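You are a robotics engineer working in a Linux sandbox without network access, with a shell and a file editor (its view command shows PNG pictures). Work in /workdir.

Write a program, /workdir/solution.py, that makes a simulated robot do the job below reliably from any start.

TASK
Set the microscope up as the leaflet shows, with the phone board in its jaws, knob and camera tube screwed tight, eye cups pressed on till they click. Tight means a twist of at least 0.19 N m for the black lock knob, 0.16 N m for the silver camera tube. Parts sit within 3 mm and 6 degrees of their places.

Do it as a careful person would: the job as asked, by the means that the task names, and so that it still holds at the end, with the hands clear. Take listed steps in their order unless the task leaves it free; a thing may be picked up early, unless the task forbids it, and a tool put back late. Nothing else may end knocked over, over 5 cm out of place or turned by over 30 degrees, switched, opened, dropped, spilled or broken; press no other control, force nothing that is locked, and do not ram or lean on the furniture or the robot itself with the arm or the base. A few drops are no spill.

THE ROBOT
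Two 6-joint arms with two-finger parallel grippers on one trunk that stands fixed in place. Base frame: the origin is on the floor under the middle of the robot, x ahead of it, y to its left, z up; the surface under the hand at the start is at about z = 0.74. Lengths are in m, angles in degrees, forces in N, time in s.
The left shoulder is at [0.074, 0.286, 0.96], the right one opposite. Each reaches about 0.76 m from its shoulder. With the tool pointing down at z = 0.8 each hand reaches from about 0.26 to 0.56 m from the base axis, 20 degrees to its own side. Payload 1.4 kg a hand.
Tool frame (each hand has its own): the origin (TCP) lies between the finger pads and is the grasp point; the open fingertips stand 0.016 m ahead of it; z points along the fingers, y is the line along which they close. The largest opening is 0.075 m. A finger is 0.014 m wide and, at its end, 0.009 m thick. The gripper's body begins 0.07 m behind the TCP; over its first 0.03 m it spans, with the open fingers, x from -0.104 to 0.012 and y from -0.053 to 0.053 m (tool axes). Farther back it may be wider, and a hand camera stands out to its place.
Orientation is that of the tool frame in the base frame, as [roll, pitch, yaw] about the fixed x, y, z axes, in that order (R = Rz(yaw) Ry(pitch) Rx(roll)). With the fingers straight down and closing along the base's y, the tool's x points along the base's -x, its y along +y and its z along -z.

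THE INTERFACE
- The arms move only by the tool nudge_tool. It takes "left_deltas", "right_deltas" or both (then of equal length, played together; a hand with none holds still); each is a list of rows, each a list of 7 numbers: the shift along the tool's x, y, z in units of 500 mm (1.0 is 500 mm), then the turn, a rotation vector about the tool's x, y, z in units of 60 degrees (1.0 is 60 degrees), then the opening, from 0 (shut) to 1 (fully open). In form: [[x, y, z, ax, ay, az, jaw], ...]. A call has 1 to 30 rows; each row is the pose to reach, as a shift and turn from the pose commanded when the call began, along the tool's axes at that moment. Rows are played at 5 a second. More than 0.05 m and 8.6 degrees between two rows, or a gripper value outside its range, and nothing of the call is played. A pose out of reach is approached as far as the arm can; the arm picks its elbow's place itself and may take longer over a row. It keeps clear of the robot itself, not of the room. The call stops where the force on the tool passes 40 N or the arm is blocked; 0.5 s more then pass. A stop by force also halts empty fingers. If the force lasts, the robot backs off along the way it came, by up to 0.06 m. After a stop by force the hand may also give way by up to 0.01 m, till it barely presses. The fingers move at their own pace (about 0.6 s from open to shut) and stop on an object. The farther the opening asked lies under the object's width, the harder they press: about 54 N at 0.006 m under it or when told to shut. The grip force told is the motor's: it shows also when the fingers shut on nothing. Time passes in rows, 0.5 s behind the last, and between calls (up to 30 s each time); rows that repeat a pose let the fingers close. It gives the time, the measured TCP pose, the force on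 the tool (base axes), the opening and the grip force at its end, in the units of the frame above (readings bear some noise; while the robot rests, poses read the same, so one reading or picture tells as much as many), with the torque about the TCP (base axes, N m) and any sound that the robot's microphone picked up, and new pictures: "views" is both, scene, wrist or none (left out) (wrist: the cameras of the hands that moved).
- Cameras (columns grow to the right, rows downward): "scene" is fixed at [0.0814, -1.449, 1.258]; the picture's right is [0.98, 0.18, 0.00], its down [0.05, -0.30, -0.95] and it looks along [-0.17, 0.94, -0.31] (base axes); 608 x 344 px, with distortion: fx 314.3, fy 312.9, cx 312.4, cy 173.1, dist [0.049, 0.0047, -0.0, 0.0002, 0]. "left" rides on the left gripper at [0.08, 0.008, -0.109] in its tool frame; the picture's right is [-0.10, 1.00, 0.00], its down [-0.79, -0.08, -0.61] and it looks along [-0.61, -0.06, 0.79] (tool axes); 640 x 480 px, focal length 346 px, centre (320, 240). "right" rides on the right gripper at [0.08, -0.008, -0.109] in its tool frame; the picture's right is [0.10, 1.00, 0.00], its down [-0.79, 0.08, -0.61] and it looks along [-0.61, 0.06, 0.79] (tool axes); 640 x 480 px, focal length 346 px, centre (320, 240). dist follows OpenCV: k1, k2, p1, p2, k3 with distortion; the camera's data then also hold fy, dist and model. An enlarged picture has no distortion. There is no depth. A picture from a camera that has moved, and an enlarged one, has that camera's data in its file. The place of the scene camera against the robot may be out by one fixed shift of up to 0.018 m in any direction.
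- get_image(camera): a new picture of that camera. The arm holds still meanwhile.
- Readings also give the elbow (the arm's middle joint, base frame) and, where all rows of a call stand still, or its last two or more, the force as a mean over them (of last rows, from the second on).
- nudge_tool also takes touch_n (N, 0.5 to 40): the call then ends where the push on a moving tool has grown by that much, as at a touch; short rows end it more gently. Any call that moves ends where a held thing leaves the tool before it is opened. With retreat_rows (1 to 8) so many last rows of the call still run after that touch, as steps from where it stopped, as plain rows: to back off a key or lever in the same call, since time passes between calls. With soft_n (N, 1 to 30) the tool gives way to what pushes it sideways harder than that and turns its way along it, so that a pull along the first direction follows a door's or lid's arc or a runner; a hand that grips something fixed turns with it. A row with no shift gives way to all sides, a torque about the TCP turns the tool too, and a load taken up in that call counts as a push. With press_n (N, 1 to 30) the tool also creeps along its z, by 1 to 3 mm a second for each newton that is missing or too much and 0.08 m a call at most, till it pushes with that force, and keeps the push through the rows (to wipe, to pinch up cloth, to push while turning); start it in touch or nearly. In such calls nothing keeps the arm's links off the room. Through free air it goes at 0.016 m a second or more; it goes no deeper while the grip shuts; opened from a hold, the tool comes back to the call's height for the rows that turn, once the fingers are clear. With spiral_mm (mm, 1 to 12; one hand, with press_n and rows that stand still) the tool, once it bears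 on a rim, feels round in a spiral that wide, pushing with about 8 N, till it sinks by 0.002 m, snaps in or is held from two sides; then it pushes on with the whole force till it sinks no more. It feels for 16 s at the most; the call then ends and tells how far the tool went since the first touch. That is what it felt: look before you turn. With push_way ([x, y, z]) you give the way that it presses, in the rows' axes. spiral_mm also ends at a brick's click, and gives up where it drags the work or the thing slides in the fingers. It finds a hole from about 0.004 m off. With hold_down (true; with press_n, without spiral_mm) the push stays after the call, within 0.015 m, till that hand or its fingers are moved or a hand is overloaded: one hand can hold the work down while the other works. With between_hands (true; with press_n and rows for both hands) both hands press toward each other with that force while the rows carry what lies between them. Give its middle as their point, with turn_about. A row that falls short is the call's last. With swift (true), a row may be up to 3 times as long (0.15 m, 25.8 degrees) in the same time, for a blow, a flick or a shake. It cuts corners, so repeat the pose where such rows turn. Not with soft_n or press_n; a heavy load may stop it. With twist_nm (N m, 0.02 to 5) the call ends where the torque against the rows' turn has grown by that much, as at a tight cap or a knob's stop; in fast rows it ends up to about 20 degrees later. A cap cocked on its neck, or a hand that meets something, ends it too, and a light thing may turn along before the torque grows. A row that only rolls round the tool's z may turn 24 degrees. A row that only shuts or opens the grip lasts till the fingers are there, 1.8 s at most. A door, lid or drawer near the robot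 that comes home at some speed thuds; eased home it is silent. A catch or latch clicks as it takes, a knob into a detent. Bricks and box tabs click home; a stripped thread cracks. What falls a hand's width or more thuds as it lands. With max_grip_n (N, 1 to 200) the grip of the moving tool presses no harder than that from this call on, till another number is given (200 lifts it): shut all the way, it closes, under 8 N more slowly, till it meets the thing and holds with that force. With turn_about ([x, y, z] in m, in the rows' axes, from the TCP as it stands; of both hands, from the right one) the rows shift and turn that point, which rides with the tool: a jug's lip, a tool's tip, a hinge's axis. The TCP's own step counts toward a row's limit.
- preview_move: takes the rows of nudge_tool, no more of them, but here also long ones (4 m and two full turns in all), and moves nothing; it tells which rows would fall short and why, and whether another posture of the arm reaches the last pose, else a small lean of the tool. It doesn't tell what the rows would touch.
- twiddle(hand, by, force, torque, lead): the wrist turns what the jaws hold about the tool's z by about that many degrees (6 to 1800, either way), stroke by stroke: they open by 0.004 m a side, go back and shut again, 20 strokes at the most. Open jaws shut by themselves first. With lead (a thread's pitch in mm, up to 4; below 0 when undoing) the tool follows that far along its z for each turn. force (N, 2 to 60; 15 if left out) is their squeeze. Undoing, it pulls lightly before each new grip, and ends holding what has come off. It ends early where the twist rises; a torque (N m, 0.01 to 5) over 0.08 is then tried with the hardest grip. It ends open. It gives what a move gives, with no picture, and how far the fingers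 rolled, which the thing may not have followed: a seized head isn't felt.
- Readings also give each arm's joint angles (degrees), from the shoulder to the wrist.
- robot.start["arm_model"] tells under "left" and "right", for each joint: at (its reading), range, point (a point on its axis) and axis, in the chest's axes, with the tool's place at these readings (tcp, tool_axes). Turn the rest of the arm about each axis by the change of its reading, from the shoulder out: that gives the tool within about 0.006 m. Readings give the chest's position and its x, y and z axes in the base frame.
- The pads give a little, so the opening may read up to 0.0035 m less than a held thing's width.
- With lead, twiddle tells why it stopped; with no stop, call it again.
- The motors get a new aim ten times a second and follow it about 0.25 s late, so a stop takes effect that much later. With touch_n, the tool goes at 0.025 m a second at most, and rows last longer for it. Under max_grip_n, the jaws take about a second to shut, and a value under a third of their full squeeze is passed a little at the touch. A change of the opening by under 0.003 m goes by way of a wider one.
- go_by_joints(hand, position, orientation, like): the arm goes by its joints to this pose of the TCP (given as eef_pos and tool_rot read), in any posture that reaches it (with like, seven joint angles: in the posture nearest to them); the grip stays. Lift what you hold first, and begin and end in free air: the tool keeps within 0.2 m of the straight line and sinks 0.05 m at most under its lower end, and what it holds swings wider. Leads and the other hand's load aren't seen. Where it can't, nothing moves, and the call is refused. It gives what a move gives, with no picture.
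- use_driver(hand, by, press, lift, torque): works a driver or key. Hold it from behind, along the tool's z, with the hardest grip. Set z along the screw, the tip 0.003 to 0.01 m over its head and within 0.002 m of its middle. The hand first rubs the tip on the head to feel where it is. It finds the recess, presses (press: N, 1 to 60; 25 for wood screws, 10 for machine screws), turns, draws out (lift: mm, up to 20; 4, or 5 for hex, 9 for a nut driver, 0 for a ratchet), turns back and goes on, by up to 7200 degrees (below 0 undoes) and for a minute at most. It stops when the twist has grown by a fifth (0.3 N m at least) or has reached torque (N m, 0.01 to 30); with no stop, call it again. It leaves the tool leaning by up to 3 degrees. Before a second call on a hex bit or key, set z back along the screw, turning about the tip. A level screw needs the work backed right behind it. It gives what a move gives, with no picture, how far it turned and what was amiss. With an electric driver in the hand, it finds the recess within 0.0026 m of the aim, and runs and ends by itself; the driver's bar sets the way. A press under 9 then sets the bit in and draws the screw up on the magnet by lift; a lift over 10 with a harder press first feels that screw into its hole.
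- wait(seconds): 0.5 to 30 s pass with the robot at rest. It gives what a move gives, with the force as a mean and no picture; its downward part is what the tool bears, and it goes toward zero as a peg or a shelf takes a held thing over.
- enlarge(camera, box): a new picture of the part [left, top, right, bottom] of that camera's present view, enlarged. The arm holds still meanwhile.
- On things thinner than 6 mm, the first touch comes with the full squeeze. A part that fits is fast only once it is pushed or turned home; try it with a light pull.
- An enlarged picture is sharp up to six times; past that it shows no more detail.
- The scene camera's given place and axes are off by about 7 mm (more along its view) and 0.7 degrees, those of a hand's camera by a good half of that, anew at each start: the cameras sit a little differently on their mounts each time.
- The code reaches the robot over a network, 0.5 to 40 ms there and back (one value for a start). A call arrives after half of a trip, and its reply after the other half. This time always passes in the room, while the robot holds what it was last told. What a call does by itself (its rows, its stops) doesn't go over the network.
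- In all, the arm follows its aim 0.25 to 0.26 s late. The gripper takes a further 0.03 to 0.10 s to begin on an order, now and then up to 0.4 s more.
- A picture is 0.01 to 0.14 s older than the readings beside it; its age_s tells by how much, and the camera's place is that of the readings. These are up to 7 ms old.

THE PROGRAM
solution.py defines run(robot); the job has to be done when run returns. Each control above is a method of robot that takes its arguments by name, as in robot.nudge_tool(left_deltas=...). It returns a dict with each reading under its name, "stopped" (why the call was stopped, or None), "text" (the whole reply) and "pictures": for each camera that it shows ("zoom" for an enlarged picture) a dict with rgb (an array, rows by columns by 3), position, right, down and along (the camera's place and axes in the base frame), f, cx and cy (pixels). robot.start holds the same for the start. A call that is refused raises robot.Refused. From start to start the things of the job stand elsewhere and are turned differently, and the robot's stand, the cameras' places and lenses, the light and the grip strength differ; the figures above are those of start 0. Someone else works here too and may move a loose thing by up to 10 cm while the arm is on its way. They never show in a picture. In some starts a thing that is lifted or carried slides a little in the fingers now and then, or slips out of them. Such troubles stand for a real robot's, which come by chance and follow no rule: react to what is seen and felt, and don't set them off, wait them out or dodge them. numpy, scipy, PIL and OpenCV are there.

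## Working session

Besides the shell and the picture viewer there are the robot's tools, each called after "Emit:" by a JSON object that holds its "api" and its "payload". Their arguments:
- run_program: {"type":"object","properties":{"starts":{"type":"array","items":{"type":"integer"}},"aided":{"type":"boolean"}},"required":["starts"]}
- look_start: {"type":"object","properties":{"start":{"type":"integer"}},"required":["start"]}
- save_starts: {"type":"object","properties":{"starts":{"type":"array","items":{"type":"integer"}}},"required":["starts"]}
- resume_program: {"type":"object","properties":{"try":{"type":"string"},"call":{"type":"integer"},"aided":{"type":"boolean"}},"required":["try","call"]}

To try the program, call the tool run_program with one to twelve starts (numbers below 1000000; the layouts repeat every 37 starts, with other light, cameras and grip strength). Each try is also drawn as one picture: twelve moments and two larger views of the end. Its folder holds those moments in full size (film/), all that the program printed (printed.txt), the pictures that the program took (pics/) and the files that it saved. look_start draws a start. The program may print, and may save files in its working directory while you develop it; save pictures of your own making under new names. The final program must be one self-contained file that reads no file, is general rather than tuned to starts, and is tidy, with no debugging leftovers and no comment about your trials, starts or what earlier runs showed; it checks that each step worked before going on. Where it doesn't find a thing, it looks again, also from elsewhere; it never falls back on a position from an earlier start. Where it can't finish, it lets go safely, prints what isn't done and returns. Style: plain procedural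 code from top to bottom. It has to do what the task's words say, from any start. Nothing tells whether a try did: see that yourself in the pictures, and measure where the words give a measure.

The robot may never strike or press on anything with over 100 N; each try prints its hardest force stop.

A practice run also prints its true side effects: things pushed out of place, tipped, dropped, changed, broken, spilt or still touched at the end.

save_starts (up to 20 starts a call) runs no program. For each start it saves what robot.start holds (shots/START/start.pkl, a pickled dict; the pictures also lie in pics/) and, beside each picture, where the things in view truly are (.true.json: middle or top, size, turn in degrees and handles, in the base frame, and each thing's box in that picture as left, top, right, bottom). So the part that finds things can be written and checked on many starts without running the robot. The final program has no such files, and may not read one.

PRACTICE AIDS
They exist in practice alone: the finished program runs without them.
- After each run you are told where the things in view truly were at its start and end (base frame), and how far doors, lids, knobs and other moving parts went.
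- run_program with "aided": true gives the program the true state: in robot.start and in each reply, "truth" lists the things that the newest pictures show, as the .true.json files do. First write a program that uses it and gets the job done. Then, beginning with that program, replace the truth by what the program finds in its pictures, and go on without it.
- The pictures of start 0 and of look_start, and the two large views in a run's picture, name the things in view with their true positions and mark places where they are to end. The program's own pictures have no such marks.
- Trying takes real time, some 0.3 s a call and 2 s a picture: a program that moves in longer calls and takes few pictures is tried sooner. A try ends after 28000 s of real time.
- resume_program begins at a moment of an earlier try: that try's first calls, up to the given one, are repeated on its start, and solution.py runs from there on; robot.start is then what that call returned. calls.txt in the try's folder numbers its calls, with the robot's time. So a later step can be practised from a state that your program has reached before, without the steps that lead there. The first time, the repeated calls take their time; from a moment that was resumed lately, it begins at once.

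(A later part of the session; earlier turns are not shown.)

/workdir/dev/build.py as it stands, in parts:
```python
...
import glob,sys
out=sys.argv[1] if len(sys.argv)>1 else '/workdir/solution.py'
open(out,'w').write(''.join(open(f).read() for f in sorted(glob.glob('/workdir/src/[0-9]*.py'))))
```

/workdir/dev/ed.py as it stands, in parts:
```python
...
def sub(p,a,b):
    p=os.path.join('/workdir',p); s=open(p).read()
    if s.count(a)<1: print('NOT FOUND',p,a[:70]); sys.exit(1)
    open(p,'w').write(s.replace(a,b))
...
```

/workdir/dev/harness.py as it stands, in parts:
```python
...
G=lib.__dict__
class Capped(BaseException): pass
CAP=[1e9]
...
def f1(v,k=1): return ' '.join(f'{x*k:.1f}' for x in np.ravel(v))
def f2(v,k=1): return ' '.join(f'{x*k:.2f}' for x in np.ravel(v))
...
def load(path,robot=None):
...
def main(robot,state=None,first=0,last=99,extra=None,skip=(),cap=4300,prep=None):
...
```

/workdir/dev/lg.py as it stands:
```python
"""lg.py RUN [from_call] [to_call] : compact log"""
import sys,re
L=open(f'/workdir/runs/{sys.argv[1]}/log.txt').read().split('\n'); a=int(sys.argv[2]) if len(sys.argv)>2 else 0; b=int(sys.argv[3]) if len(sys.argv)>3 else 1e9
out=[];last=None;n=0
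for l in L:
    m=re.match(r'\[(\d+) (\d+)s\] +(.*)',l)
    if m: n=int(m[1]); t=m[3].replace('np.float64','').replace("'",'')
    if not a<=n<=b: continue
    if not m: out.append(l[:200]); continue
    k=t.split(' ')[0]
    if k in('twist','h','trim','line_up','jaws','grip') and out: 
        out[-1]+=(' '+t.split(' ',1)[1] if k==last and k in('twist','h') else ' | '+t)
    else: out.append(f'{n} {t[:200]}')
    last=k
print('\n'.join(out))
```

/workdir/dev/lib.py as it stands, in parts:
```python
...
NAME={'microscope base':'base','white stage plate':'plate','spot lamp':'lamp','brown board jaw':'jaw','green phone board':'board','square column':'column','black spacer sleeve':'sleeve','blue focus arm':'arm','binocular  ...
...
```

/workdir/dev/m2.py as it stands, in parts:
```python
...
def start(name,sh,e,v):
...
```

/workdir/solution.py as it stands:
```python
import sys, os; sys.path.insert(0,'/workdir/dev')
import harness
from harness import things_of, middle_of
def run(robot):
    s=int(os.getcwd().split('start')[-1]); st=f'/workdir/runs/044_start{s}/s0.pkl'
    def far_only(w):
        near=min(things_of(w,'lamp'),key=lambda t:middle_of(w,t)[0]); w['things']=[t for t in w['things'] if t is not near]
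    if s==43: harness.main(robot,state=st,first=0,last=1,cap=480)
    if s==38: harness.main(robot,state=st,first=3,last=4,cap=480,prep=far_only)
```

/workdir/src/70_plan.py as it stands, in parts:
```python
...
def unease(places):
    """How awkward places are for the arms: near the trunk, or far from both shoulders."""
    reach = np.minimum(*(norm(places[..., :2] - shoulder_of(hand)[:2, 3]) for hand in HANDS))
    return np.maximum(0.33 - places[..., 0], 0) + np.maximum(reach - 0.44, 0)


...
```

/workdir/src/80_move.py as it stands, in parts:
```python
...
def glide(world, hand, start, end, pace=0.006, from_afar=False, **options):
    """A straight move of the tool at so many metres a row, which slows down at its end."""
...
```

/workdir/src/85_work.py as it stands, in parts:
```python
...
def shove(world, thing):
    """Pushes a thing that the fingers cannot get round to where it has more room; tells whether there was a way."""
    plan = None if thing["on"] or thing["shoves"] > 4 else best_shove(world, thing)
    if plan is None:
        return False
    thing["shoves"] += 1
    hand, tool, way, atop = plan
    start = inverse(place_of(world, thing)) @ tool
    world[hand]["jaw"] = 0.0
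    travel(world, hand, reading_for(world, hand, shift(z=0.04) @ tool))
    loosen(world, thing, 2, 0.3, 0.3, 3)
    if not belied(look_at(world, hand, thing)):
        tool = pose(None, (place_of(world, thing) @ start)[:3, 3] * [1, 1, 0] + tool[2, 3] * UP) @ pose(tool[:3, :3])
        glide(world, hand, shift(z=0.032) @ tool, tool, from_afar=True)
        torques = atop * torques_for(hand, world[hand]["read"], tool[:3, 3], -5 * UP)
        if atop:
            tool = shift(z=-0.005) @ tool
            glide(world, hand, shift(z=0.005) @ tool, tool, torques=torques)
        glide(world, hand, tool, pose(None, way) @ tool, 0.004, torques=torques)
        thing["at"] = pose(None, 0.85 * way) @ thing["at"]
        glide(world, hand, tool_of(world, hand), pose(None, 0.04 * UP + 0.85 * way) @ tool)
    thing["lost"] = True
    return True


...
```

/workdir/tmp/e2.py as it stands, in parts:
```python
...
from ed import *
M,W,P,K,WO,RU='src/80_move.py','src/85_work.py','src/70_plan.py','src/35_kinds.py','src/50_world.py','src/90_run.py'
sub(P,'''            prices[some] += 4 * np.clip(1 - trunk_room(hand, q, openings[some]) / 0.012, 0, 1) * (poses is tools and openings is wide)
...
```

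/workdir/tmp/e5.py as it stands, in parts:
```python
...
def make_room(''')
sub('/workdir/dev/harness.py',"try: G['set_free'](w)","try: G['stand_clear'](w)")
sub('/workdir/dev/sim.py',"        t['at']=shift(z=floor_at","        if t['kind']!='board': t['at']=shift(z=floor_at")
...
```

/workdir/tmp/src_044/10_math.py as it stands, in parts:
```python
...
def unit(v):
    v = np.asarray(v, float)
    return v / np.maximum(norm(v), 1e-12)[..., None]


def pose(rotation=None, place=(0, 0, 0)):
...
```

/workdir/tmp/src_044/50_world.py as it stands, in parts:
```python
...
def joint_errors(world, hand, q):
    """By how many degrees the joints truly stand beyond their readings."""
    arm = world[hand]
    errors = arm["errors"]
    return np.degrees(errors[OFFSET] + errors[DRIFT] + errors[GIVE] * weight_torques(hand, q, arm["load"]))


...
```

Emit:
{"api": "run_program", "payload": {"starts": [43,38], "aided": true}}

```text
start 43: the program ran to its end; ended at 101 s after 36 calls; force stops 0; side effects: none; picture: runs/045_start43/film.png
truly, at the start (base frame, m): microscope base middle [0.271, -0.123, 0.773], turned -93.0 degrees; white stage plate middle [0.215, -0.298, 0.745], turned -94.0 degrees; spot lamp middle [0.391, 0.021, 0.749], turned -66.0 degrees; brown board jaw middle [0.251, 0.297, 0.753], turned 99.0 degrees; spot lamp middle [0.495, -0.114, 0.749], turned 64.0 degrees; green phone board middle [0.296, -0.378, 0.754], turned -96.0 degrees; square column middle [0.214, 0.353, 0.817], turned -25.0 degrees; black spacer sleeve middle [0.572, -0.45, 0.764], turned 86.0 degrees; blue focus arm middle [0.36, -0.499, 0.765], turned -81.0 degrees; binocular body middle [0.407, -0.362, 0.802], turned -63.0 degrees; eyepiece middle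 [0.233, 0.015, 0.766], turned -110.0 degrees; eyepiece middle [0.513, 0.381, 0.766], turned -47.0 degrees; red eyepiece camera middle [0.517, 0.272, 0.768], turned 66.0 degrees; black lock knob middle [0.549, -0.357, 0.749], turned -89.0 degrees; rubber eye cup middle [0.508, 0.163, 0.747], turned -153.0 degrees; rubber eye cup middle [0.315, 0.397, 0.747], turned 133.0 degrees
truly, at the end (base frame, m): microscope base middle [0.271, -0.123, 0.773], turned -93.0 degrees; white stage plate middle [0.238, -0.121, 0.765], turned -93.0 degrees; spot lamp middle [0.391, 0.021, 0.749], turned -66.0 degrees; brown board jaw middle [0.251, 0.297, 0.753], turned 99.0 degrees; spot lamp middle [0.495, -0.114, 0.749], turned 64.0 degrees; green phone board middle [0.299, -0.379, 0.754], turned -100.0 degrees; square column middle [0.214, 0.353, 0.817], turned -25.0 degrees; black spacer sleeve middle [0.572, -0.45, 0.764], turned 86.0 degrees; blue focus arm middle [0.36, -0.499, 0.765], turned -81.0 degrees; binocular body middle [0.407, -0.362, 0.802], turned -63.0 degrees; eyepiece middle [0.233, 0.015, 0.766], turned -110.0 degrees; eyepiece middle [0.513, 0.381, 0.766], turned -47.0 degrees; red eyepiece camera middle [0.517, 0.272, 0.768], turned 66.0 degrees; black lock knob middle [0.549, -0.357, 0.749], turned -89.0 degrees; rubber eye cup middle [0.508, 0.163, 0.747], turned -153.0 degrees; rubber eye cup middle [0.315, 0.397, 0.747], turned 133.0 degrees

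start 38: the program ran to its end; ended at 334 s after 102 calls; force stops 0; side effects: ms lamp1 is still touched; picture: runs/045_start38/film.png
truly, at the start (base frame, m): microscope base middle [0.484, -0.18, 0.773], turned -89.0 degrees; white stage plate middle [0.353, -0.365, 0.745], turned -102.0 degrees; brown board jaw middle [0.411, -0.035, 0.753], turned 11.0 degrees; spot lamp middle [0.703, 0.11, 0.749], turned -47.0 degrees; spot lamp middle [0.581, 0.09, 0.759], turned -88.0 degrees; green phone board middle [0.338, -0.482, 0.754], turned -85.0 degrees; square column middle [0.376, 0.349, 0.817], turned -122.0 degrees; black spacer sleeve middle [0.478, -0.503, 0.764], turned -52.0 degrees; blue focus arm middle [0.625, -0.518, 0.765], turned -66.0 degrees; binocular body middle [0.494, -0.364, 0.802], turned -72.0 degrees; eyepiece middle [0.391, 0.244, 0.766], turned 176.0 degrees; eyepiece middle [0.639, -0.114, 0.766], turned 116.0 degrees; red eyepiece camera middle [0.599, 0.18, 0.768], turned -11.0 degrees; black lock knob middle [0.619, -0.396, 0.749], turned -90.0 degrees; rubber eye cup middle [0.67, 0.373, 0.747], turned 56.0 degrees; rubber eye cup middle [0.447, 0.366, 0.747], turned -23.0 degrees
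truly, at the end (base frame, m): microscope base middle [0.484, -0.18, 0.773], turned -89.0 degrees; white stage plate middle [0.353, -0.365, 0.745], turned -102.0 degrees; brown board jaw middle [0.411, -0.035, 0.753], turned 11.0 degrees; spot lamp middle [0.55, 0.042, 0.83], turned -90.0 degrees; brown board jaw middle [0.496, 0.28, 0.753], turned -38.0 degrees; spot lamp middle [0.543, 0.088, 0.759], turned -92.0 degrees; green phone board middle [0.338, -0.482, 0.754], turned -85.0 degrees; square column middle [0.376, 0.349, 0.817], turned -122.0 degrees; black spacer sleeve middle [0.478, -0.503, 0.764], turned -52.0 degrees; blue focus arm middle [0.625, -0.518, 0.765], turned -66.0 degrees; binocular body middle [0.494, -0.364, 0.802], turned -72.0 degrees; eyepiece middle [0.39, 0.245, 0.766], turned 173.0 degrees; eyepiece middle [0.639, -0.114, 0.766], turned 116.0 degrees; red eyepiece camera middle [0.451, 0.452, 0.768], turned -2.0 degrees; black lock knob middle [0.619, -0.396, 0.749], turned -90.0 degrees; rubber eye cup middle [0.67, 0.373, 0.747], turned 56.0 degrees
CAPPED
```

```bash
cd /workdir; python dev/lg.py 045_start43 | cut -c1-200 | grep -a -v "^[0-9]* look $"| head -30;  python dev/lg.py 045_start38 | cut -c1-200 | grep -a -v "^[0-9]* look $"| head -90
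```

```text
0 MOVE plate None
0 SWAP False
0 MOVE plate None
0 SHOVE plate (right, 67.6 18.1 0.0, atop, 20)
5 look plate 0.89/0.7 [-0.4 0.2 0.4 | 0.0 0.1 -0.1] err -5.3 -2.6 -0.0
6 follow 32.0 off(world) 0.3 -0.5 1.1 ang 0.3 F 0.7 0.4 2.5
7 follow 5.0 off(world) 4.2 -0.3 1.8 ang 0.9 F -0.2 -0.1 14.0
8 follow 70.0 off(world) -8.3 -0.6 1.9 ang 1.9 F -2.2 -0.8 5.6
9 follow 38.2 off(world) 1.2 -1.1 0.5 ang 0.1 F 0.6 1.6 -2.6
9 FIND AGAIN plate
15 guesses plate 3 3 0.87/1 0.73/179 0.47/179
15 FOUND plate 264.3 -284.0 745.0 tilt 0
15 look plate 0.95/0.6 [-1.0 0.1 0.1 | 0.2 0.0 -0.3] err -5.5 -4.8 0.1
15 look plate 0.93/1.0 [1.1 -0.3 0.4 | -0.0 -0.2 0.3] err -5.5 -4.8 0.1
15 look plate 0.94/1.0 [1.7 -0.7 0.1 | -0.1 -0.1 0.1] err -5.3 -4.2 0.1
15 MOVE plate (right, (5.33), 264.7 -284.2 rest 0, tilt, 0, 16.4 13.9 148.5 16.6 89.3 -67.4)
18 look plate 0.91/0.5 [-0.3 0.2 0.2 | 0.0 -0.1 -0.1] err -5.6 -4.5 0.2
19 follow 37.0 off(world) 1.0 1.1 0.6 ang 0.2 F 0.6 -1.0 1.9 | jaws 55.0 53.7
21 follow 30.0 off(world) -1.5 -0.7 -0.0 ang 0.0 F 1.0 -0.2 -3.3 | grip (0.88, slid, 1.8)
22 look plate 0.88/0.8 [0.0 0.0 0.4 | -0.1 0.3 0.1] err -4.7 -4.2 0.6
22 MOVE plate (right, (3.16), goal, tilt, 0, 51.7 19.8 131.3 27.1 88.8 -33.3) | grip (0.91, slid, 0.5)
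24 look base 0.69/1.1 err -2.4 -3.2 -0.0 | line_up miss 0.69
29 follow 8.2 off(world) -0.2 -0.1 5.6 ang 0.2 F -0.4 0.1 10.1 | h -0.4 -0.4 -0.4 | jaws 67.2 0.1
31 follow 45.0 off(world) -0.3 -1.4 -1.1 ang 0.2 F -0.6 0.5 -2.3
32 look plate 0.83/0.7 [-0.1 -0.3 0.9 | -0.0 -0.3 -0.1] err -3.1 -3.3 0.9
32 STATE s1 after plate

0 MOVE lamp None
0 SWAP False
0 MOVE lamp None
0 SHOVE lamp (left, -70.0 0.0 0.0, atop, 45)
5 look lamp 0.69/1.3 [-0.1 3.9 0.7 | 0.8 -0.1 0.2] err 9.9 -23.1 -1.1
6 follow 32.0 off(world) -0.3 0.4 -0.3 ang 0.3 F -7.1 2.5 1.8
7 follow 5.0 off(world) 1.4 1.4 3.1 ang 0.6 F -9.7 3.7 8.5
8 follow 70.0 off(world) 4.0 3.7 2.0 ang 1.1 F 7.4 -1.2 2.8
9 follow 38.7 off(world) 0.4 -0.1 -1.3 ang 0.2 F -1.2 0.6 -3.3
9 FIND AGAIN lamp
16 guesses lamp 3 3 0.64/89 0.34/91 0.25/69 0.14/90
16 FOUND lamp 689.3 91.6 749.0 tilt 89
16 look lamp 0.73/0.9 [0.2 0.4 -3.3 | -0.2 -0.0 0.7] err 13.4 -20.4 -0.1
16 look lamp 0.71/0.7 [0.8 1.0 1.0 | 0.1 -0.1 -0.0] err 13.3 -20.9 -0.2
16 look lamp 0.70/1.4 [2.0 -1.3 2.3 | 0.1 -0.2 -0.1] err 12.2 -20.6 -0.3
16 MOVE lamp None
16 SWAP False
16 MOVE lamp None
16 SHOVE lamp (left, 0.0 25.0 0.0, , 47)
18 look lamp 0.64/1.6 [2.1 -0.5 3.7 | 0.3 -0.5 0.2] err 9.7 -20.6 -0.5
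19 follow 32.0 off(world) 1.3 0.3 3.5 ang 0.4 F -8.1 4.6 2.0
20 follow 25.0 off(world) 0.2 -3.0 0.2 ang 0.6 F 7.5 -3.3 -2.4
21 follow 39.8 off(world) 1.0 -1.6 0.6 ang 0.5 F 1.4 0.1 -2.4
21 FIND AGAIN lamp
27 guesses lamp 3 3 0.58/89 0.50*/90 0.34/91 0.31*/89 0.26/90
27 FOUND lamp 692.2 109.3 749.0 tilt 89
27 look lamp 0.62/0.6 [-0.1 -2.5 -1.4 | -0.6 0.2 -0.5] err 10.8 -18.0 0.0
27 look lamp 0.68/2.1 [0.3 3.8 1.3 | 0.5 -0.1 0.5] err 10.9 -19.1 -0.1
27 look lamp 0.62/1.2 [-0.8 -0.6 -2.7 | 0.0 0.4 0.0] err 12.3 -18.8 -0.2
27 MOVE lamp None
27 SWAP False
27 MOVE lamp None
27 SHOVE lamp (left, -24.1 -6.5 0.0, atop, 35)
29 look lamp 0.68/1.2 [1.3 0.5 2.6 | -0.1 -0.0 -0.5] err 10.7 -19.5 -0.3
30 follow 32.0 off(world) 0.5 0.2 0.4 ang 0.2 F 0.7 0.5 1.7
31 follow 5.0 off(world) -1.1 0.9 -1.4 ang 0.3 F -2.8 1.2 7.7
32 follow 25.0 off(world) 5.8 5.5 -1.1 ang 1.9 F 7.7 -2.4 2.1
33 follow 41.4 off(world) -0.9 1.1 -4.0 ang 0.4 F -1.0 1.0 -2.7
33 FIND AGAIN lamp
39 guesses lamp 3 3 0.64/90 0.30/90 0.29/90 0.28/89 0.27/91
39 FOUND lamp 676.1 118.3 749.0 tilt 90
39 look lamp 0.74/1.3 [-0.7 3.0 -3.6 | 0.4 -0.8 0.9] err 15.8 -20.4 0.2
39 look lamp 0.68/3.2 [3.0 -3.9 4.7 | -0.3 -0.2 -0.4] err 12.4 -19.9 0.2
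39 look lamp 0.68/1.3 [-0.1 0.2 -0.2 | 0.3 0.6 -0.4] err 12.6 -19.8 0.2
39 MOVE lamp None
39 SWAP False
39 MOVE lamp None
39 SHOVE lamp (left, -17.7 -17.7 0.0, atop, 45)
41 look lamp 0.69/1.7 [0.2 -1.0 3.2 | -1.3 0.3 -0.2] err 10.2 -20.4 0.2
42 follow 32.0 off(world) -0.1 0.4 0.6 ang 0.3 F 1.0 0.3 1.3
43 follow 5.0 off(world) -0.3 1.1 2.5 ang 0.3 F -4.6 1.3 9.4
44 follow 25.0 off(world) 7.9 6.9 2.5 ang 2.2 F 7.6 -0.4 2.6
45 follow 38.1 off(world) -0.9 2.3 -3.9 ang 0.6 F -0.5 0.6 -3.1
45 FIND AGAIN lamp
51 guesses lamp 3 3 0.60/90 0.50*/90 0.37*/85 0.35*/93 0.30/89
51 FOUND lamp 670.0 107.9 749.0 tilt 90
51 look lamp 0.73/0.5 [0.7 2.0 0.6 | 0.7 -0.6 0.6] err 12.4 -21.3 -0.1
51 look lamp 0.70/1.0 [-0.2 -1.0 -0.4 | -0.4 0.4 -0.3] err 12.3 -21.0 -0.1
51 look lamp 0.70/1.1 [1.5 -1.6 0.6 | -0.1 -0.1 -0.6] err 11.9 -20.7 -0.2
51 MOVE lamp None
51 SWAP False
51 MOVE lamp None
51 SHOVE lamp (left, -21.7 -12.5 0.0, atop, 44)
53 look lamp 0.64/1.4 [1.4 -0.6 3.2 | 0.4 -0.1 -0.5] err 9.7 -20.9 -0.2
54 follow 32.0 off(world) -0.7 0.3 -0.6 ang 0.3 F 1.1 0.1 2.3
55 follow 5.0 off(world) 1.1 0.5 2.6 ang 0.5 F -4.7 1.0 9.0
56 follow 25.0 off(world) 6.9 7.7 2.9 ang 2.0 F 6.5 -1.7 1.3
57 follow 37.7 off(world) 0.0 0.1 -1.7 ang 0.3 F 0.7 0.3 -3.0
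57 FIND AGAIN lamp
63 guesses lamp 3 3 0.57/90 0.49*/90 0.28/90 0.27*/92 0.25/90
63 FOUND lamp 659.6 103.1 749.0 tilt 90
63 look lamp 0.73/1.1 [1.5 -3.2 1.4 | 0.2 -0.5 0.5] err 11.7 -18.0 -0.2
63 look lamp 0.67/2.4 [-1.5 4.5 -1.9 | -0.1 0.6 0.1] err 14.1 -19.4 -0.4
63 look lamp 0.71/1.2 [1.1 -0.3 1.7 | 0.1 0.1 -0.6] err 13.5 -19.5 -0.4
63 MOVE lamp None
63 SWAP False
63 MOVE lamp (left, (37.55), 702.6 109.2 rest 90, tilt, 40, 19.0 76.3 39.0 29.9 104.0 24.5)
63 PUT ASIDE camera
63 MOVE camera (left, (0.31), 609.8 162.6 rest 0, tilt, 30, 13.1 60.8 61.3 31.9 93.8 3.8)
65 look camera 0.84/2.9 [-5.8 -1.5 -0.6 | 0.0 -0.0 -0.1] err 11.6 -17.0 0.5
66 follow 37.0 off(world) -0.2 0.7 0.0 ang 0.2 F -8.4 1.8 1.7 | jaws 40.7 55.9
68 follow 30.0 off(world) -3.3 -0.2 -3.7 ang 0.8 F -1.3 0.9 -3.6 | grip (0.67, slid, 0.9)
69 look camera 0.65/0.8 [0.1 0.2 -0.5 | 0.2 0.0 -0.0] err 11.2 -17.2 1.3
69 MOVE camera (left, (0.14), goal, tilt, 30, -21.6 34.0 111.8 9.4 81.2 -18.7) | grip (0.62, slid, 0.5)
72 follow 23.0 off(world) 0.4 0.4 2.6 ang 0.3 F 0.0 1.8 3.9 | jaws 52.4 0.1
74 follow 45.0 off(world) 0.4 0.2 0.1 ang 0.1 F 4.5 -0.1 -1.9
75 look camera 0.84/1.2 [-0.9 1.1 -0.6 | -0.2 0.1 0.2] err 18.6 -11.3 -0.0
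75 MOVE lamp (left, (24.24), 700.6 108.2 rest 89, tilt, 39, 19.5 78.9 33.6 34.0 105.4 22.3)
77 look lamp 0.65/0.7 [0.3 0.2 1.6 | -0.1 -0.1 -0.1] err 10.9 -19.2 -1.1
78 follow 37.0 off(world) 2.9 -2.8 7.1 ang 0.9 F -2.1 -0.2 0.9 | trim 1.7 -2.6 7.1 jolt 0.0 | trim 1.8 -2.9 6.7 jolt 0.0 | trim 2.1 -3.4 6.5 jolt 0.0
```

```bash
cd /workdir; python dev/lg.py 045_start38 77 | cut -c1-220 | grep -a -v "^[0-9]* look $"| head -50
```

```text
77 look lamp 0.65/0.7 [0.3 0.2 1.6 | -0.1 -0.1 -0.1] err 10.9 -19.2 -1.1
78 follow 37.0 off(world) 2.9 -2.8 7.1 ang 0.9 F -2.1 -0.2 0.9 | trim 1.7 -2.6 7.1 jolt 0.0 | trim 1.8 -2.9 6.7 jolt 0.0 | trim 2.1 -3.4 6.5 jolt 0.0
82 follow 45.0 off(world) -5.8 2.7 -9.7 ang 1.3 F 1.8 -1.2 -2.4
82 PRINT Trying again: the fingers did not get round the lamp.
82 MOVE lamp (left, (29.02), 699.9 109.5 rest 89, tilt, 39, 20.1 78.4 34.6 33.5 105.3 16.1)
84 look lamp 0.49/1.2 [0.2 3.0 2.0 | 2.8 0.1 0.1] err 11.3 -20.4 -1.2
85 follow 37.0 off(world) -2.4 -0.6 -0.8 ang 0.6 F -9.3 3.2 1.4 | trim -1.0 -1.4 -0.5 jolt 0.0 | jaws 16.7 55.7
88 follow 30.0 off(world) -1.8 0.2 -2.3 ang 0.4 F -1.4 -0.2 -3.8 | grip (0.31, slid, 15.5) | grip (0.64, slid, 13.3)
89 look lamp 0.45/2.5 [-8.6 0.5 -6.4 | 2.1 5.3 0.7] err 6.9 -17.5 -2.0
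89 MOVE lamp (left, (12.68), 436.6 456.4 rest 90, tilt, 37, -30.7 26.3 137.0 -13.0 74.0 -25.5) | grip (0.38, slid, 13.8) | grip (0.57, slid, 12.9)
91 look lamp 0.57/1.4 [1.6 1.0 -5.9 | 2.1 -2.9 0.1] err 17.7 -8.4 -0.2
92 follow 23.0 off(world) 1.1 1.0 1.7 ang 0.4 F -0.1 0.9 3.2 | jaws 28.5 0.0
94 follow 45.0 off(world) 0.7 0.9 1.2 ang 0.3 F 4.6 1.2 -2.2
95 look lamp 0.65/1.3 [0.4 0.4 0.5 | 1.4 -0.3 0.5] err 17.1 -9.5 -0.1
95 MOVE lamp (left, (9.29), 436.4 457.0 rest 89, tilt, 45, -33.7 27.8 142.0 -25.2 68.3 -26.3)
97 look lamp 0.63/0.8 [0.4 0.4 -0.0 | 0.1 -0.2 0.3] err 17.2 -9.8 -0.2
98 follow 37.0 off(world) -0.4 1.5 -0.2 ang 0.2 F -2.7 -1.5 3.0 | jaws 16.5 55.9
100 follow 30.0 off(world) -1.1 -0.4 -0.1 ang 0.1 F -0.8 -0.4 -3.4 | grip (0.58, slid, 1.8) | grip (0.60, slid, 2.9)
101 look lamp 0.58/0.8 [0.4 -0.0 -0.6 | 0.1 -0.3 -0.1] err 16.9 -9.1 0.1
101 MOVE lamp (left, (6.07), 561.8 23.7 rest 0, tilt, 45, 11.7 73.3 49.4 50.1 47.4 105.0)
103 CAPPED
```

```bash
cd /workdir; python - <<'EOF'
import sys; sys.path.insert(0,'dev')
from ed import *
sub('src/70_plan.py','''    return np.maximum(0.33 - places[..., 0], 0) + np.maximum(reach - 0.44, 0)
''','''    return sum(np.maximum(over, 0) for over in (0.33 - places[..., 0], reach - 0.44, 2 * (reach - 0.58)))
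''')
sub('src/85_work.py','''        glide(world, hand, tool, pose(None, way) @ tool, 0.004, torques=torques)
''','''        glide(world, hand, tool, pose(None, way + 0.007 * atop * unit(way)) @ tool, 0.004, torques=torques)
''')
sub('src/85_work.py','thing["shoves"] > 4','thing["shoves"] > 7')
EOF
grep -a -n -B7 -A3 "PRINT" runs/044_start44/log.txt | cut -c1-190 | head -70; grep -a -B4 -A8 "PRINT" runs/044_start53/log.txt | cut -c1-190 | head -60; cat dev/lib.py | head -40
```

```text
97-[126 1056s]  look jaw 0.61/0.5 [-0.4 -0.4 0.1 | 0.1 0.2 -0.4] err -6.6 12.4 -0.4
98-[127 1060s]  follow 37.0 off(world) 0.4 2.7 6.0 ang 0.7 F -1.8 1.0 7.6
99-[128 1062s]  trim 0.7 3.4 6.2 jolt 0.0
100-[129 1064s]  trim 0.7 2.3 6.1 jolt 0.3
101-[130 1066s]  trim 0.6 3.1 5.7 jolt 0.7
102-[131 1069s]  trim 0.5 2.4 5.9 jolt 1.0
103-[132 1072s]  follow 45.0 off(world) -1.8 0.5 0.1 ang 0.6 F 0.0 -0.5 -2.8
104:[132 1072s] PRINT Trying again: the fingers did not get round the jaw.
105-[132 1125s] MOVE jaw ('left', np.float64(17.9), '357.2 273.4 rest 179', 'tilt', 15, '-11.6 26.1 135.5 14.1 72.5 100.7')
106-[135 1148s]  look jaw 0.66/0.3 [0.3 0.3 -0.1 | -0.0 0.0 0.6] err -7.0 12.6 -0.4
107-[136 1152s]  follow 37.0 off(world) 2.9 1.7 5.7 ang 0.8 F -1.6 2.6 7.6
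108-[137 1153s]  trim 3.3 1.4 5.7 jolt 0.0
109-[138 1155s]  trim 4.5 0.4 5.4 jolt 0.3
110-[139 1157s]  trim 3.9 1.0 5.5 jolt 0.7
111-[140 1160s]  follow 45.0 off(world) -1.7 -0.3 0.4 ang 0.5 F -0.2 -1.8 -2.5
112:[140 1160s] PRINT Trying again: the fingers did not get round the jaw.
113-[140 1225s] MOVE jaw ('left', np.float64(18.85), '356.9 273.6 rest 179', 'tilt', 45, '-13.3 26.3 135.9 12.2 42.3 -80.7')
114-[143 1261s]  look jaw 0.57/0.9 [-0.0 -1.4 -0.1 | -0.2 0.3 -0.2] err -6.7 11.4 -0.4
115-[144 1265s]  follow 37.0 off(world) 2.0 0.5 0.6 ang 0.4 F 0.0 1.4 3.1
--
123-[150 1311s]  grip ('0.70', 'slid', '1.7')
124-[150 1311s]  look jaw 0.61/1.0 [0.0 0.3 0.3 | -1.7 0.1 0.1] err 0.3 14.5 0.0
125-[151 1317s]  follow 23.0 off(world) 0.8 -0.8 2.8 ang 0.6 F 0.2 -0.4 2.7
126-[152 1320s]  jaws 30.4 0.0
127-[153 1324s]  follow 45.0 off(world) 0.1 0.8 -0.0 ang 0.3 F 0.3 1.2 -2.1
128-[154 1328s]  look jaw 0.69/1.2 [-1.5 -0.0 0.9 | -0.2 0.5 -0.2] err 0.2 15.7 -0.3
129-[154 1338s] MOVE jaw ('left', np.float64(7.57), '418.6 76.8 rest 89', 'tilt', 22, '20.0 66.5 51.6 74.0 70.2 53.1')
130:[160 1354s] PRINT Trying again: the arm found no free way.
131-[160 1365s] MOVE jaw ('left', np.float64(8.76), '418.6 76.8 rest 89', 'tilt', 22, '19.9 66.7 51.7 74.1 70.1 53.1')
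132:[166 1379s] PRINT Trying again: the arm found no free way.
133-[166 1394s] MOVE jaw ('left', np.float64(9.51), '418.6 76.8 rest 89', 'tilt', 15, '21.6 59.2 62.0 65.6 75.5 56.1')
134-[169 1403s]  look jaw 0.65/0.5 [0.5 0.1 -0.6 | 0.0 0.0 -0.1] err -0.6 15.8 -0.2
135-[170 1407s]  follow 37.0 off(world) 1.8 -1.0 -0.0 ang 0.5 F 0.9 0.8 2.7
--
189-[217 1613s]  look board 0.69/1.3 [0.0 0.8 0.3 | -0.9 1.8 -0.0] err 6.1 12.6 0.6
190-[217 1613s] STATE s3 after board
191-[217 1618s] MOVE lamp ('left', np.float64(14.47), '408.7 12.0 rest 90', 'tilt', 15, '45.9 51.6 79.3 47.4 102.2 97.9')
192-[217 1623s] MOVE lamp ('left', np.float64(14.81), '386.2 276.1 rest 70', 'tilt', 5, '0.6 37.5 105.1 30.1 89.1 26.9')
193-[222 1652s]  look lamp 0.55/0.3 [-0.0 -0.1 -0.2 | -0.7 0.0 -0.0] err 2.5 12.2 -0.3
194-[223 1656s]  follow 37.0 off(world) -1.2 -3.1 13.9 ang 0.9 F -2.1 -1.1 10.0
195-[224 1660s]  follow 45.0 off(world) -2.2 1.1 -0.5 ang 0.3 F -0.2 0.9 -2.2
196:[224 1660s] PRINT Trying again: the fingers did not get round the lamp.
197-[224 1663s] MOVE lamp ('left', np.float64(14.86), '408.8 12.5 rest 90', 'tilt', 15, '43.7 51.4 79.8 46.5 71.9 -83.8')
198-[224 1669s] MOVE lamp ('left', np.float64(15.15), '386.2 276.1 rest 70', 'tilt', 5, '0.6 37.5 105.2 30.0 89.1 26.9')
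199-[227 1684s]  look lamp 0.64/0.7 [-0.0 -0.5 1.1 | 0.2 0.1 0.1] err 1.4 11.7 -0.4
--
585-[647 3591s]  twist 0.21
586-[648 3593s]  twist 0.44
587-[651 3601s]  follow 45.0 off(world) -0.5 -0.6 -2.8 ang 0.7 F -0.8 0.0 -2.1
588-[652 3605s]  look tube 0.69/0.6 [0.5 0.1 0.4 | -0.2 -0.6 -0.4]
589-[652 3605s] STATE s10 after tube
590-[652 3605s] MOVE camera ('left', np.float64(0.68), '626.0 236.6 rest 0', 'tilt', 45, '8.4 50.4 88.3 -6.3 93.5 11.8')
591-[657 3624s]  look camera 0.05/0.7 [0.2 -1.4 -0.1 | 0.0 -0.0 0.1] err -48.9 70.6 7.5
592:[657 3624s] PRINT Trying again: the camera is not where it was.
593-[657 3624s] FIND AGAIN camera
594-[659 3629s]  look 
595-[661 3635s]  look 
[82 776s]  follow 37.0 off(world) 0.8 -1.1 -0.2 ang 0.3 F -0.4 -0.6 2.0
[83 778s]  jaws 58.2 54.3
[84 780s]  jaws 74.2 0.0
[85 783s]  follow 45.0 off(world) -0.5 -0.3 -0.2 ang 0.2 F -0.3 -0.3 -3.2
[85 783s] PRINT Trying again: the fingers did not close on the plate as they should.
[85 783s] FIND AGAIN plate
[87 789s]  look 
[89 797s]  look 
[91 806s]  look 
[91 811s]  guesses plate 3 3 0.83/1 0.68/179 0.46/179 0.43/179 0.40/179
[91 811s] FOUND plate 249.9 -326.7 745.0 tilt 0
[91 812s]  look plate 0.91/1.0 [1.7 -0.0 0.1 | -0.3 0.1 0.1] err 0.5 1.3 0.0
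[91 812s]  look plate 0.80/0.8 [-0.8 -1.1 0.3 | -0.2 0.0 -0.1] err 0.8 1.2 0.0
--
[94 829s]  follow 37.0 off(world) 0.6 -0.9 0.0 ang 0.4 F 0.5 -2.5 3.0
[95 831s]  jaws 58.0 53.7
[96 833s]  jaws 68.7 0.2
[97 835s]  follow 45.0 off(world) -0.4 -0.0 -0.2 ang 0.1 F 0.5 0.1 -2.6
[97 835s] PRINT Trying again: the fingers did not close on the plate as they should.
[97 835s] FIND AGAIN plate
[99 841s]  look 
[101 848s]  look 
[103 857s]  look 
[103 859s]  guesses plate 3 3 0.83/1 0.68/179 0.46/179 0.42/179 0.41/177
[103 859s] FOUND plate 249.4 -326.9 745.0 tilt 0
[103 859s]  look plate 0.92/0.9 [1.6 -0.4 0.1 | -0.3 0.0 0.2] err 0.3 1.2 0.0
[103 859s]  look plate 0.83/0.8 [-0.5 -0.9 0.3 | -0.1 -0.0 -0.2] err 0.6 1.2 0.0
--
[266 1678s] MOVE lamp ('left', np.float64(6.03), '571.5 403.4 rest 68', 'tilt', 18, '3.4 61.1 65.6 46.5 106.7 -94.6')
[269 1695s]  look lamp 0.63/1.8 [1.9 1.1 -3.7 | 0.3 1.2 0.2] err 0.5 4.8 1.6
[270 1699s]  follow 37.0 off(world) 10.4 -4.2 13.7 ang 2.4 F -7.0 0.0 3.2
[271 1701s]  follow 45.0 off(world) -0.8 -0.0 -2.1 ang 0.5 F -0.3 1.4 -2.6
[271 1701s] PRINT Trying again: the fingers did not get round the lamp.
[271 1707s] MOVE lamp ('left', np.float64(7.01), '573.3 406.9 rest 68', 'tilt', 23, '3.4 56.0 77.5 31.8 108.0 -88.8')
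[271 1716s] MOVE lamp None
[273 1726s]  look lamp 0.64/1.0 [0.3 0.6 -0.2 | 0.5 0.0 0.1] err 0.8 5.0 1.6
[274 1728s]  follow 37.0 off(world) -1.9 -0.0 -1.9 ang 0.2 F -6.9 0.7 1.2
[275 1729s]  trim -1.2 -0.4 -0.6 jolt 0.0
[276 1732s]  jaws 16.6 54.3
[277 1735s]  follow 30.0 off(world) -0.8 0.0 -1.4 ang 0.2 F -0.8 0.5 -2.1
[278 1737s]  grip ('0.71', 'slid', '2.1')
--
[402 2425s]  look column 0.80/1.4 [-0.2 1.4 -0.6 | 0.0 0.0 -0.1] err -0.0 3.1 -0.6
[402 2425s] STATE s5 after column
[402 2426s] MOVE sleeve ('right', np.float64(1.4), '490.0 -372.6 rest 0', 'tilt', 45, '2.3 53.5 77.5 59.5 134.6 100.5')
[407 2449s]  look sleeve 0.01/0.2 [-0.2 -0.0 0.0 | 0.0 -0.0 0.3] err -94.9 -12.8 0.2
[407 2449s] PRINT Trying again: the sleeve is not where it was.
[407 2449s] FIND AGAIN sleeve
[409 2458s]  look 
[411 2464s]  look 
[413 2472s]  look 
[413 2474s]  guesses sleeve 3 3 
[415 2481s]  look 
[417 2487s]  look 
[419 2494s]  look 
import os; os.environ["OMP_NUM_THREADS"]="1"; os.environ["OPENBLAS_NUM_THREADS"]="1"
import glob, pickle, sys, json, time
for _f in sorted(glob.glob('/workdir/src/[0-9]*.py')): exec(compile(open(_f).read(), _f, 'exec'))
np.set_printoptions(precision=4,suppress=True,linewidth=170)
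def campose(p):
    R=np.array([p['right'],p['down'],p['along']]).T; u,_,v=np.linalg.svd(R); return pose(u@v,p['position'])
def tool_r(r,h): return pose(Rotation.from_euler('xyz',r[h+'_tool_rot'],degrees=True).as_matrix(),r[h+'_eef_pos'])
def draw(view,scene,idx=None,gam=.65,up=1,col=None):
    im=(255*(view['rgb']/255.)**gam).astype(np.uint8)[:,:,::-1].copy()
    if up!=1: im=cv2.resize(im,None,fx=up,fy=up,interpolation=cv2.INTER_CUBIC)
    for i in (range(len(scene)) if idx is None else idx):
        l=outline(view,scene,i,600)
        if l is None: continue
        for p in l['pixels']:
            x,y=np.round((p+.5)*up-.5).astype(int); im[y,x]=col or (255,0,255)
            if up>1 or True: im[y,min(x+1,im.shape[1]-1)]=col or (255,0,255)
    return im
def tile(ims,cols,w=None,name='a',flip=True):
    out=[]
    for im in ims:
        lab=None
        if isinstance(im,tuple): lab,im=im
        if flip: im=im[::-1,::-1]
        im=cv2.resize(im,(w,w*3//4),interpolation=cv2.INTER_AREA) if w else im.copy()
        if lab is not None: cv2.putText(im,str(lab),(2,14),0,.5,(0,0,255),1)
        out.append(im)
    while len(out)%cols: out.append(out[0]*0)
    cv2.imwrite(f'/workdir/tmp/{name}.png',np.vstack([np.hstack(out[i:i+cols]) for i in range(0,len(out),cols)]))
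def rectify(view,plane,xr,yr,res=4,grid=10):
    xs=np.arange(xr[0],xr[1],1/res); ys=np.arange(yr[1],yr[0],-1/res)
    P=np.stack(list(np.meshgrid(xs,ys))+[np.zeros((len(ys),len(xs)))],-1)*MM
    px=project(view,apply(inverse(view['camera'])@plane,P)).astype(np.float32)
    im=cv2.remap((255*(view['rgb']/255.)**.6).astype(np.uint8)[:,:,::-1].copy(),px,None,cv2.INTER_CUBIC)
    o=im.copy()
    for x in range(int(np.ceil(xr[0]/grid))*grid,xr[1],grid):
        u=int(round((x-xr[0])*res)); cv2.line(o,(u,0),(u,im.shape[0]),(255,255,255),1); cv2.putText(im,str(x),(u+1,10),0,.33,(0,0,255),1)
    for y in range(int(np.ceil(yr[0]/grid))*grid,yr[1],grid):
        v=int(round((yr[1]-y)*res)); cv2.line(o,(0,v),(im.shape[1],v),(255,255,255),1); cv2.putText(im,str(y),(1,v-1),0,.33,(0,0,255),1)
    return cv2.addWeighted(im,.75,o,.25,0)
def edge_terms(view,line,at,found,scale):
```

```bash
cd /workdir; cat > dev/rec.py <<'EOF'
"""rec.py RUN from to : aims and readings"""
import sys; sys.path.insert(0,'/workdir/dev')
from harness import *
for r in pickle.load(open(f'runs/{sys.argv[1]}/rec.pkl','rb')):
    if int(sys.argv[2])<=r[0]<=int(sys.argv[3]): print(r[0],r[1][0],len(r[2]),'aim',f1(r[2][-1]),'| read',f1(r[3]),'| F',f1(r[5]),'T',f2(r[6]),f1(r[7],1e3))
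EOF
python dev/rec.py 044_start44 154 169; python dev/rec.py 044_start53 268 271; python dev/lg.py 044_start44 154 168; sed -n 155,168p runs/044_start44/calls.txt
```

```text
154 l 2 aim 57.8 37.1 109.6 24.9 132.8 -88.8 | read 57.3 38.4 110.7 23.9 131.8 -89.8 | F 0.2 1.0 -2.2 T -0.04 0.05 -0.05 30.5
156 l 37 aim 18.5 69.7 37.4 86.2 70.6 51.5 | read 18.6 68.9 37.0 82.7 71.5 51.1 | F -2.0 0.2 0.8 T -0.03 -0.28 -0.05 35.6
158 l 1 aim 18.2 69.7 36.9 86.9 70.1 52.0 | read 18.6 68.5 36.7 82.3 71.3 51.4 | F -3.7 -0.3 0.7 T -0.08 -0.36 -0.07 35.6
160 l 1 aim 18.2 69.7 38.0 86.9 70.1 52.0 | read 18.5 68.9 36.8 82.7 71.0 51.5 | F -5.5 1.7 -0.5 T -0.03 -0.36 -0.04 35.6
162 l 1 aim 18.1 69.9 38.1 86.9 70.0 52.0 | read 18.5 69.1 36.8 82.8 71.0 51.4 | F -0.9 -0.7 0.3 T -0.06 -0.32 -0.04 35.6
164 l 1 aim 18.1 69.9 38.1 86.9 70.0 52.0 | read 18.4 69.0 38.5 82.7 70.7 51.5 | F -0.6 -0.3 0.2 T -0.04 -0.24 -0.04 35.6
166 l 1 aim 18.1 69.1 37.0 86.9 70.0 52.0 | read 18.4 68.5 37.9 82.3 70.8 51.5 | F -8.2 1.4 -0.3 T -0.05 -0.37 -0.02 35.6
168 l 1 aim 20.8 57.2 53.6 74.6 76.2 55.5 | read 20.4 58.9 52.3 77.1 74.4 54.1 | F 5.4 -1.7 1.3 T 0.04 0.00 -0.02 35.6
169 l 2 aim 20.8 57.2 53.6 74.6 76.2 55.5 | read 20.7 57.5 53.8 74.4 75.5 55.1 | F 5.1 -0.4 0.5 T -0.03 0.06 -0.02 35.6
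268 l 40 aim 4.9 56.9 64.9 51.9 106.8 -93.0 | read 5.3 55.5 64.6 52.8 107.4 -92.4 | F -0.5 -0.5 1.2 T 0.10 0.06 0.03 35.5
269 l 2 aim 4.9 56.9 64.9 51.9 106.8 -93.0 | read 5.3 55.7 64.4 52.6 107.4 -92.4 | F -1.7 -0.4 2.2 T 0.04 0.04 0.04 35.5
270 l 15 aim 2.8 64.0 61.8 47.6 108.0 -94.4 | read 3.6 61.6 61.7 48.1 107.4 -93.7 | F -7.0 0.0 3.2 T -0.02 -0.02 0.02 35.5
271 l 11 aim 5.5 55.4 59.4 55.3 108.3 -91.6 | read 5.2 57.6 59.9 54.9 107.7 -91.9 | F -0.3 1.4 -2.6 T -0.08 -0.04 -0.08 35.5
154 look jaw 0.69/1.2 [-1.5 -0.0 0.9 | -0.2 0.5 -0.2] err 0.2 15.7 -0.3
154 MOVE jaw (left, (7.57), 418.6 76.8 rest 89, tilt, 22, 20.0 66.5 51.6 74.0 70.2 53.1)
160 PRINT Trying again: the arm found no free way.
160 MOVE jaw (left, (8.76), 418.6 76.8 rest 89, tilt, 22, 19.9 66.7 51.7 74.1 70.1 53.1)
166 PRINT Trying again: the arm found no free way.
166 MOVE jaw (left, (9.51), 418.6 76.8 rest 89, tilt, 15, 21.6 59.2 62.0 65.6 75.5 56.1)
155 538.1 s nudge_tool
156 540.5 s nudge_tool
157 541.6 s go_by_joints
158 542.3 s nudge_tool
159 543.4 s go_by_joints
160 544.2 s nudge_tool
161 551.9 s go_by_joints
162 552.6 s nudge_tool
163 553.9 s go_by_joints
164 554.8 s nudge_tool
165 556.0 s go_by_joints
166 556.8 s nudge_tool
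167 565.7 s go_by_joints
168 566.5 s nudge_tool
```

```bash
cd /workdir; python - <<'EOF'
import sys; sys.path.insert(0,'/workdir/dev')
from harness import *
for run,h,q in (('044_start44','left',[18.5,69,37,82.7,71,51]),('044_start46','right',[-25.5,72.2,32.2,67.5,94,42])):
    w=load(f'runs/{run}/s7.pkl')[1]; print(run,f1(joint_errors(w,h,np.array(q))))
import glob
# extremes of true angles reached while the aim lay well beyond
for run in sorted(glob.glob('runs/04[34]_start*')):
    try: rec=pickle.load(open(run+'/rec.pkl','rb')); w=load(run+'/s3.pkl')[1]
    except Exception: continue
    for h in HANDS:
        Q=np.array([r[3] for r in rec if r[1]==h]); A=np.array([r[2][-1] for r in rec if r[1]==h]); e=joint_errors(w,h,Q[len(Q)//2])
        out=[]
        for j in range(6):
            for s,lim in ((1,JOINT_HIGH[j]),(-1,JOINT_LOW[j])):
                k=np.argmax(s*Q[:,j])
                if s*(Q[k,j]+max(s*e[j],0)*s-lim)>-2.5: out.append(f'q{j+1} read {Q[k,j]:.1f} aim {A[k,j]:.1f} true {Q[k,j]+e[j]:.1f}')
        if out: print(run[5:],h,out)
EOF
grep -n "slack_of\|JOINT_HIGH\|JOINT_LOW" src/*.py | cut -c1-170
```

```text
044_start44 -1.0 0.8 -0.0 2.4 2.9 -5.7
044_start46 -1.9 1.5 -0.4 5.7 1.4 0.1
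043_start11 right ['q4 read 86.2 aim 86.8 true 83.7']
043_start12 left ['q3 read 23.0 aim 21.4 true 23.0', 'q6 read -113.8 aim -114.3 true -118.6']
043_start13 right ['q4 read 82.7 aim 83.3 true 85.7', 'q6 read -116.5 aim -114.7 true -114.4']
043_start14 right ['q3 read 26.7 aim 27.4 true 27.4', 'q4 read 88.9 aim 87.9 true 88.0', 'q6 read -113.9 aim -114.6 true -115.9']
043_start15 left ['q4 read 87.5 aim 87.9 true 88.0']
043_start15 right ['q4 read 85.9 aim 87.9 true 85.1', 'q6 read -114.4 aim -114.8 true -115.7']
043_start17 left ['q4 read 85.7 aim 84.4 true 86.2', 'q6 read 115.0 aim 115.0 true 116.5']
043_start17 right ['q4 read 84.8 aim 85.4 true 88.5']
043_start18 left ['q4 read 82.3 aim 82.7 true 86.3']
043_start18 right ['q4 read 83.8 aim 84.6 true 88.2']
043_start2 left ['q4 read 87.4 aim 88.0 true 86.9']
043_start2 right ['q4 read 85.8 aim 87.8 true 89.4']
044_start38 left ['q3 read 18.3 aim 17.6 true 16.0']
044_start42 left ['q3 read 27.5 aim 29.5 true 27.8', 'q6 read 114.1 aim 114.5 true 120.6']
044_start44 left ['q4 read 82.8 aim 86.9 true 85.4']
044_start46 right ['q4 read 82.2 aim 82.6 true 87.8']
044_start47 left ['q4 read 82.7 aim 83.5 true 85.7']
044_start47 right ['q4 read 82.2 aim 82.6 true 85.4', 'q6 read 116.5 aim 116.4 true 118.6']
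044_start48 right ['q4 read 86.0 aim 86.3 true 83.5']
044_start54 left ['q3 read 28.4 aim 28.1 true 28.6', 'q4 read 85.0 aim 85.2 true 85.3']
044_start54 right ['q4 read 83.6 aim 83.8 true 87.5']
044_start56 left ['q3 read 22.9 aim 22.4 true 22.4']
src/10_math.py:18:JOINT_LOW = np.array([-100.0, -87.8, 26.0, -87.8, 17.0, -117.8])
src/10_math.py:19:JOINT_HIGH = np.array([100.0, 117.8, 174.8, 87.8, 163.0, 117.8])
src/10_math.py:162:def slack_of(q):
src/10_math.py:164:    return np.minimum(q - JOINT_LOW, JOINT_HIGH - q).min(-1)
src/70_plan.py:168:        outs, ins = (np.clip(q + lifts, np.minimum(JOINT_LOW + 4, q), np.maximum(JOINT_HIGH - 4, q)) for q in (start, goal))
src/70_plan.py:209:    slack = slack_of(q)
src/70_plan.py:306:            prices[some] += np.where((room > least) & (slack_of(q) > 2 - 600 * lenience[some]), 0.002 / np.maximum(room, 0.001) - 1 / 6, NEVER)
src/70_plan.py:308:            narrow[some] |= (room < least + 0.001) | (slack_of(q) < 4.5)
src/70_plan.py:463:        free = (slack_of(q) > 3) & over_table(tools, 0)
src/70_plan.py:473:            tools = tools[(gap > 0.003) & (up + 0.008 > gap * (up == 0)) & (slack_of(q) > 3) & (room_at(world, hand, q, 0.0, thing, far=0.01) > least)]
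src/70_plan.py:495:                    some = some[(slack_of(q) > 3) & (room_at(world, hand, q, 0.0, thing, far=0.01) > least)]
src/70_plan.py:517:    return q[slack_of(q) > 3][:120]
src/80_move.py:38:    aims = np.vstack([arm["aim"], np.clip(np.vstack([*aims]), JOINT_LOW - [40, 0, 20, 0, 12, 0], JOINT_HIGH + [40, 0, 0, 0, 12, 0])])
src/80_move.py:132:        excess = np.maximum(q[:, 3] - JOINT_HIGH[3] + 1, 0)
src/85_work.py:30:            views += view_from(world, hand, np.clip(posture - np.outer([0, 10, 20], [0, 1, 0, 0, 0, 0]), JOINT_LOW + 4, JOINT_HIGH - 4))
src/85_work.py:452:    free = slack_of(q) > 3
src/85_work.py:471:                ease = slack_of(reading_for(world, hand, entries)) * stroke_room(world, thing, hand, entries, loose_width(widths[k]))
```

```bash
cd /workdir; cat > dev/build_logged.py <<'EOF'
"""build_logged.py "args" : one self-contained file with the logging hooks"""
import glob,sys,re
src=''.join(open(f).read() for f in sorted(glob.glob('/workdir/src/[0-9]*.py')))
h=open('/workdir/dev/harness.py').read()
h=h[h.index('class Capped'):]
head='import os; os.environ["OMP_NUM_THREADS"]="1"; os.environ["OPENBLAS_NUM_THREADS"]="1"\nimport sys, traceback, copy, pickle, time\n'
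open('/workdir/solution.py','w').write(head+src+'\n\nG=globals(); NAME={}; show_print=print\n'+h.replace("; print(","; show_print(")+f'\ndef run(robot): main(robot,{sys.argv[1]})\n')
EOF
(timeout 500 python dev/sim.py 044_start48 > tmp/o1 2>&1 &) ; timeout 500 python dev/sim.py 044_start43 ; sleep 20; cat tmp/o1
```

```text
43 105s rows 3690 calls 313: plate 12s [SHOVE plate 267.6 -285.4]; jaw+1 15s; board+1; lamp+4 37s; cup+2 16s
48 84s rows 3194 calls 276: lamp+4 28s; tube+1 9s; cup+1 11s
```

```bash
cd /workdir; sed -i 's/h.replace("; print(","; show_print(")/h.replace("; print(","; show_print(").replace(": print(",": show_print(")/' dev/build_logged.py; python dev/build_logged.py "cap=5100"; grep -n "print(" solution.py | tail -12 | cut -c1-170; cd /tmp && rm -f log.txt && python -c "
import sys; sys.path.insert(0,'/workdir')
import solution as s, pickle
class R:
    Refused=KeyError; start=pickle.load(open('/workdir/shots/3/start.pkl','rb'))
    def go_by_joints(s,**k): raise RuntimeError('reached first call')
s.run(R())
"; cat /tmp/log.txt | tail -3; cp -r /workdir/src /workdir/tmp/src_046
```

```text
2866:            print(f"Trying again: {trouble}.")
2878:                print(f"While clearing the {hand} hand: {trouble}.")
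2888:        print(f"Giving up: {trouble}.")
2891:    print(f"Not fitted: {', '.join(missing)}." if missing else "The microscope is set up.")
2917:    with open('log.txt','a') as f: show_print(f"[{R.n if R else 0} {time.time()-T0:.0f}s]",*a,file=f)
2999:            except Trouble as e: say('FAILED survey',e); show_print('FAILED survey',e); w['floor']=TABLE; [t.update(lost=False,at=shift(2,2,0)) for t in w['things'] 
3007:                dump(w,f'f{i}'); say('FAILED',step[0],repr(e) if isinstance(e,Trouble) else traceback.format_exc()); show_print('FAILED',step[0],repr(e)[:80])
3017:    except Capped: say('CAPPED'); show_print('CAPPED'); dump(w,'capped')
3019:        say(traceback.format_exc()); show_print(traceback.format_exc()[-120:])
hed first call')
                             ^^^^^^^^^^^^^^^^^^^^^^^^^^^^^^^^^^^^^^^^
RuntimeError: reached first call

                             ^^^^^^^^^^^^^^^^^^^^^^^^^^^^^^^^^^^^^^^^
RuntimeError: reached first call
```

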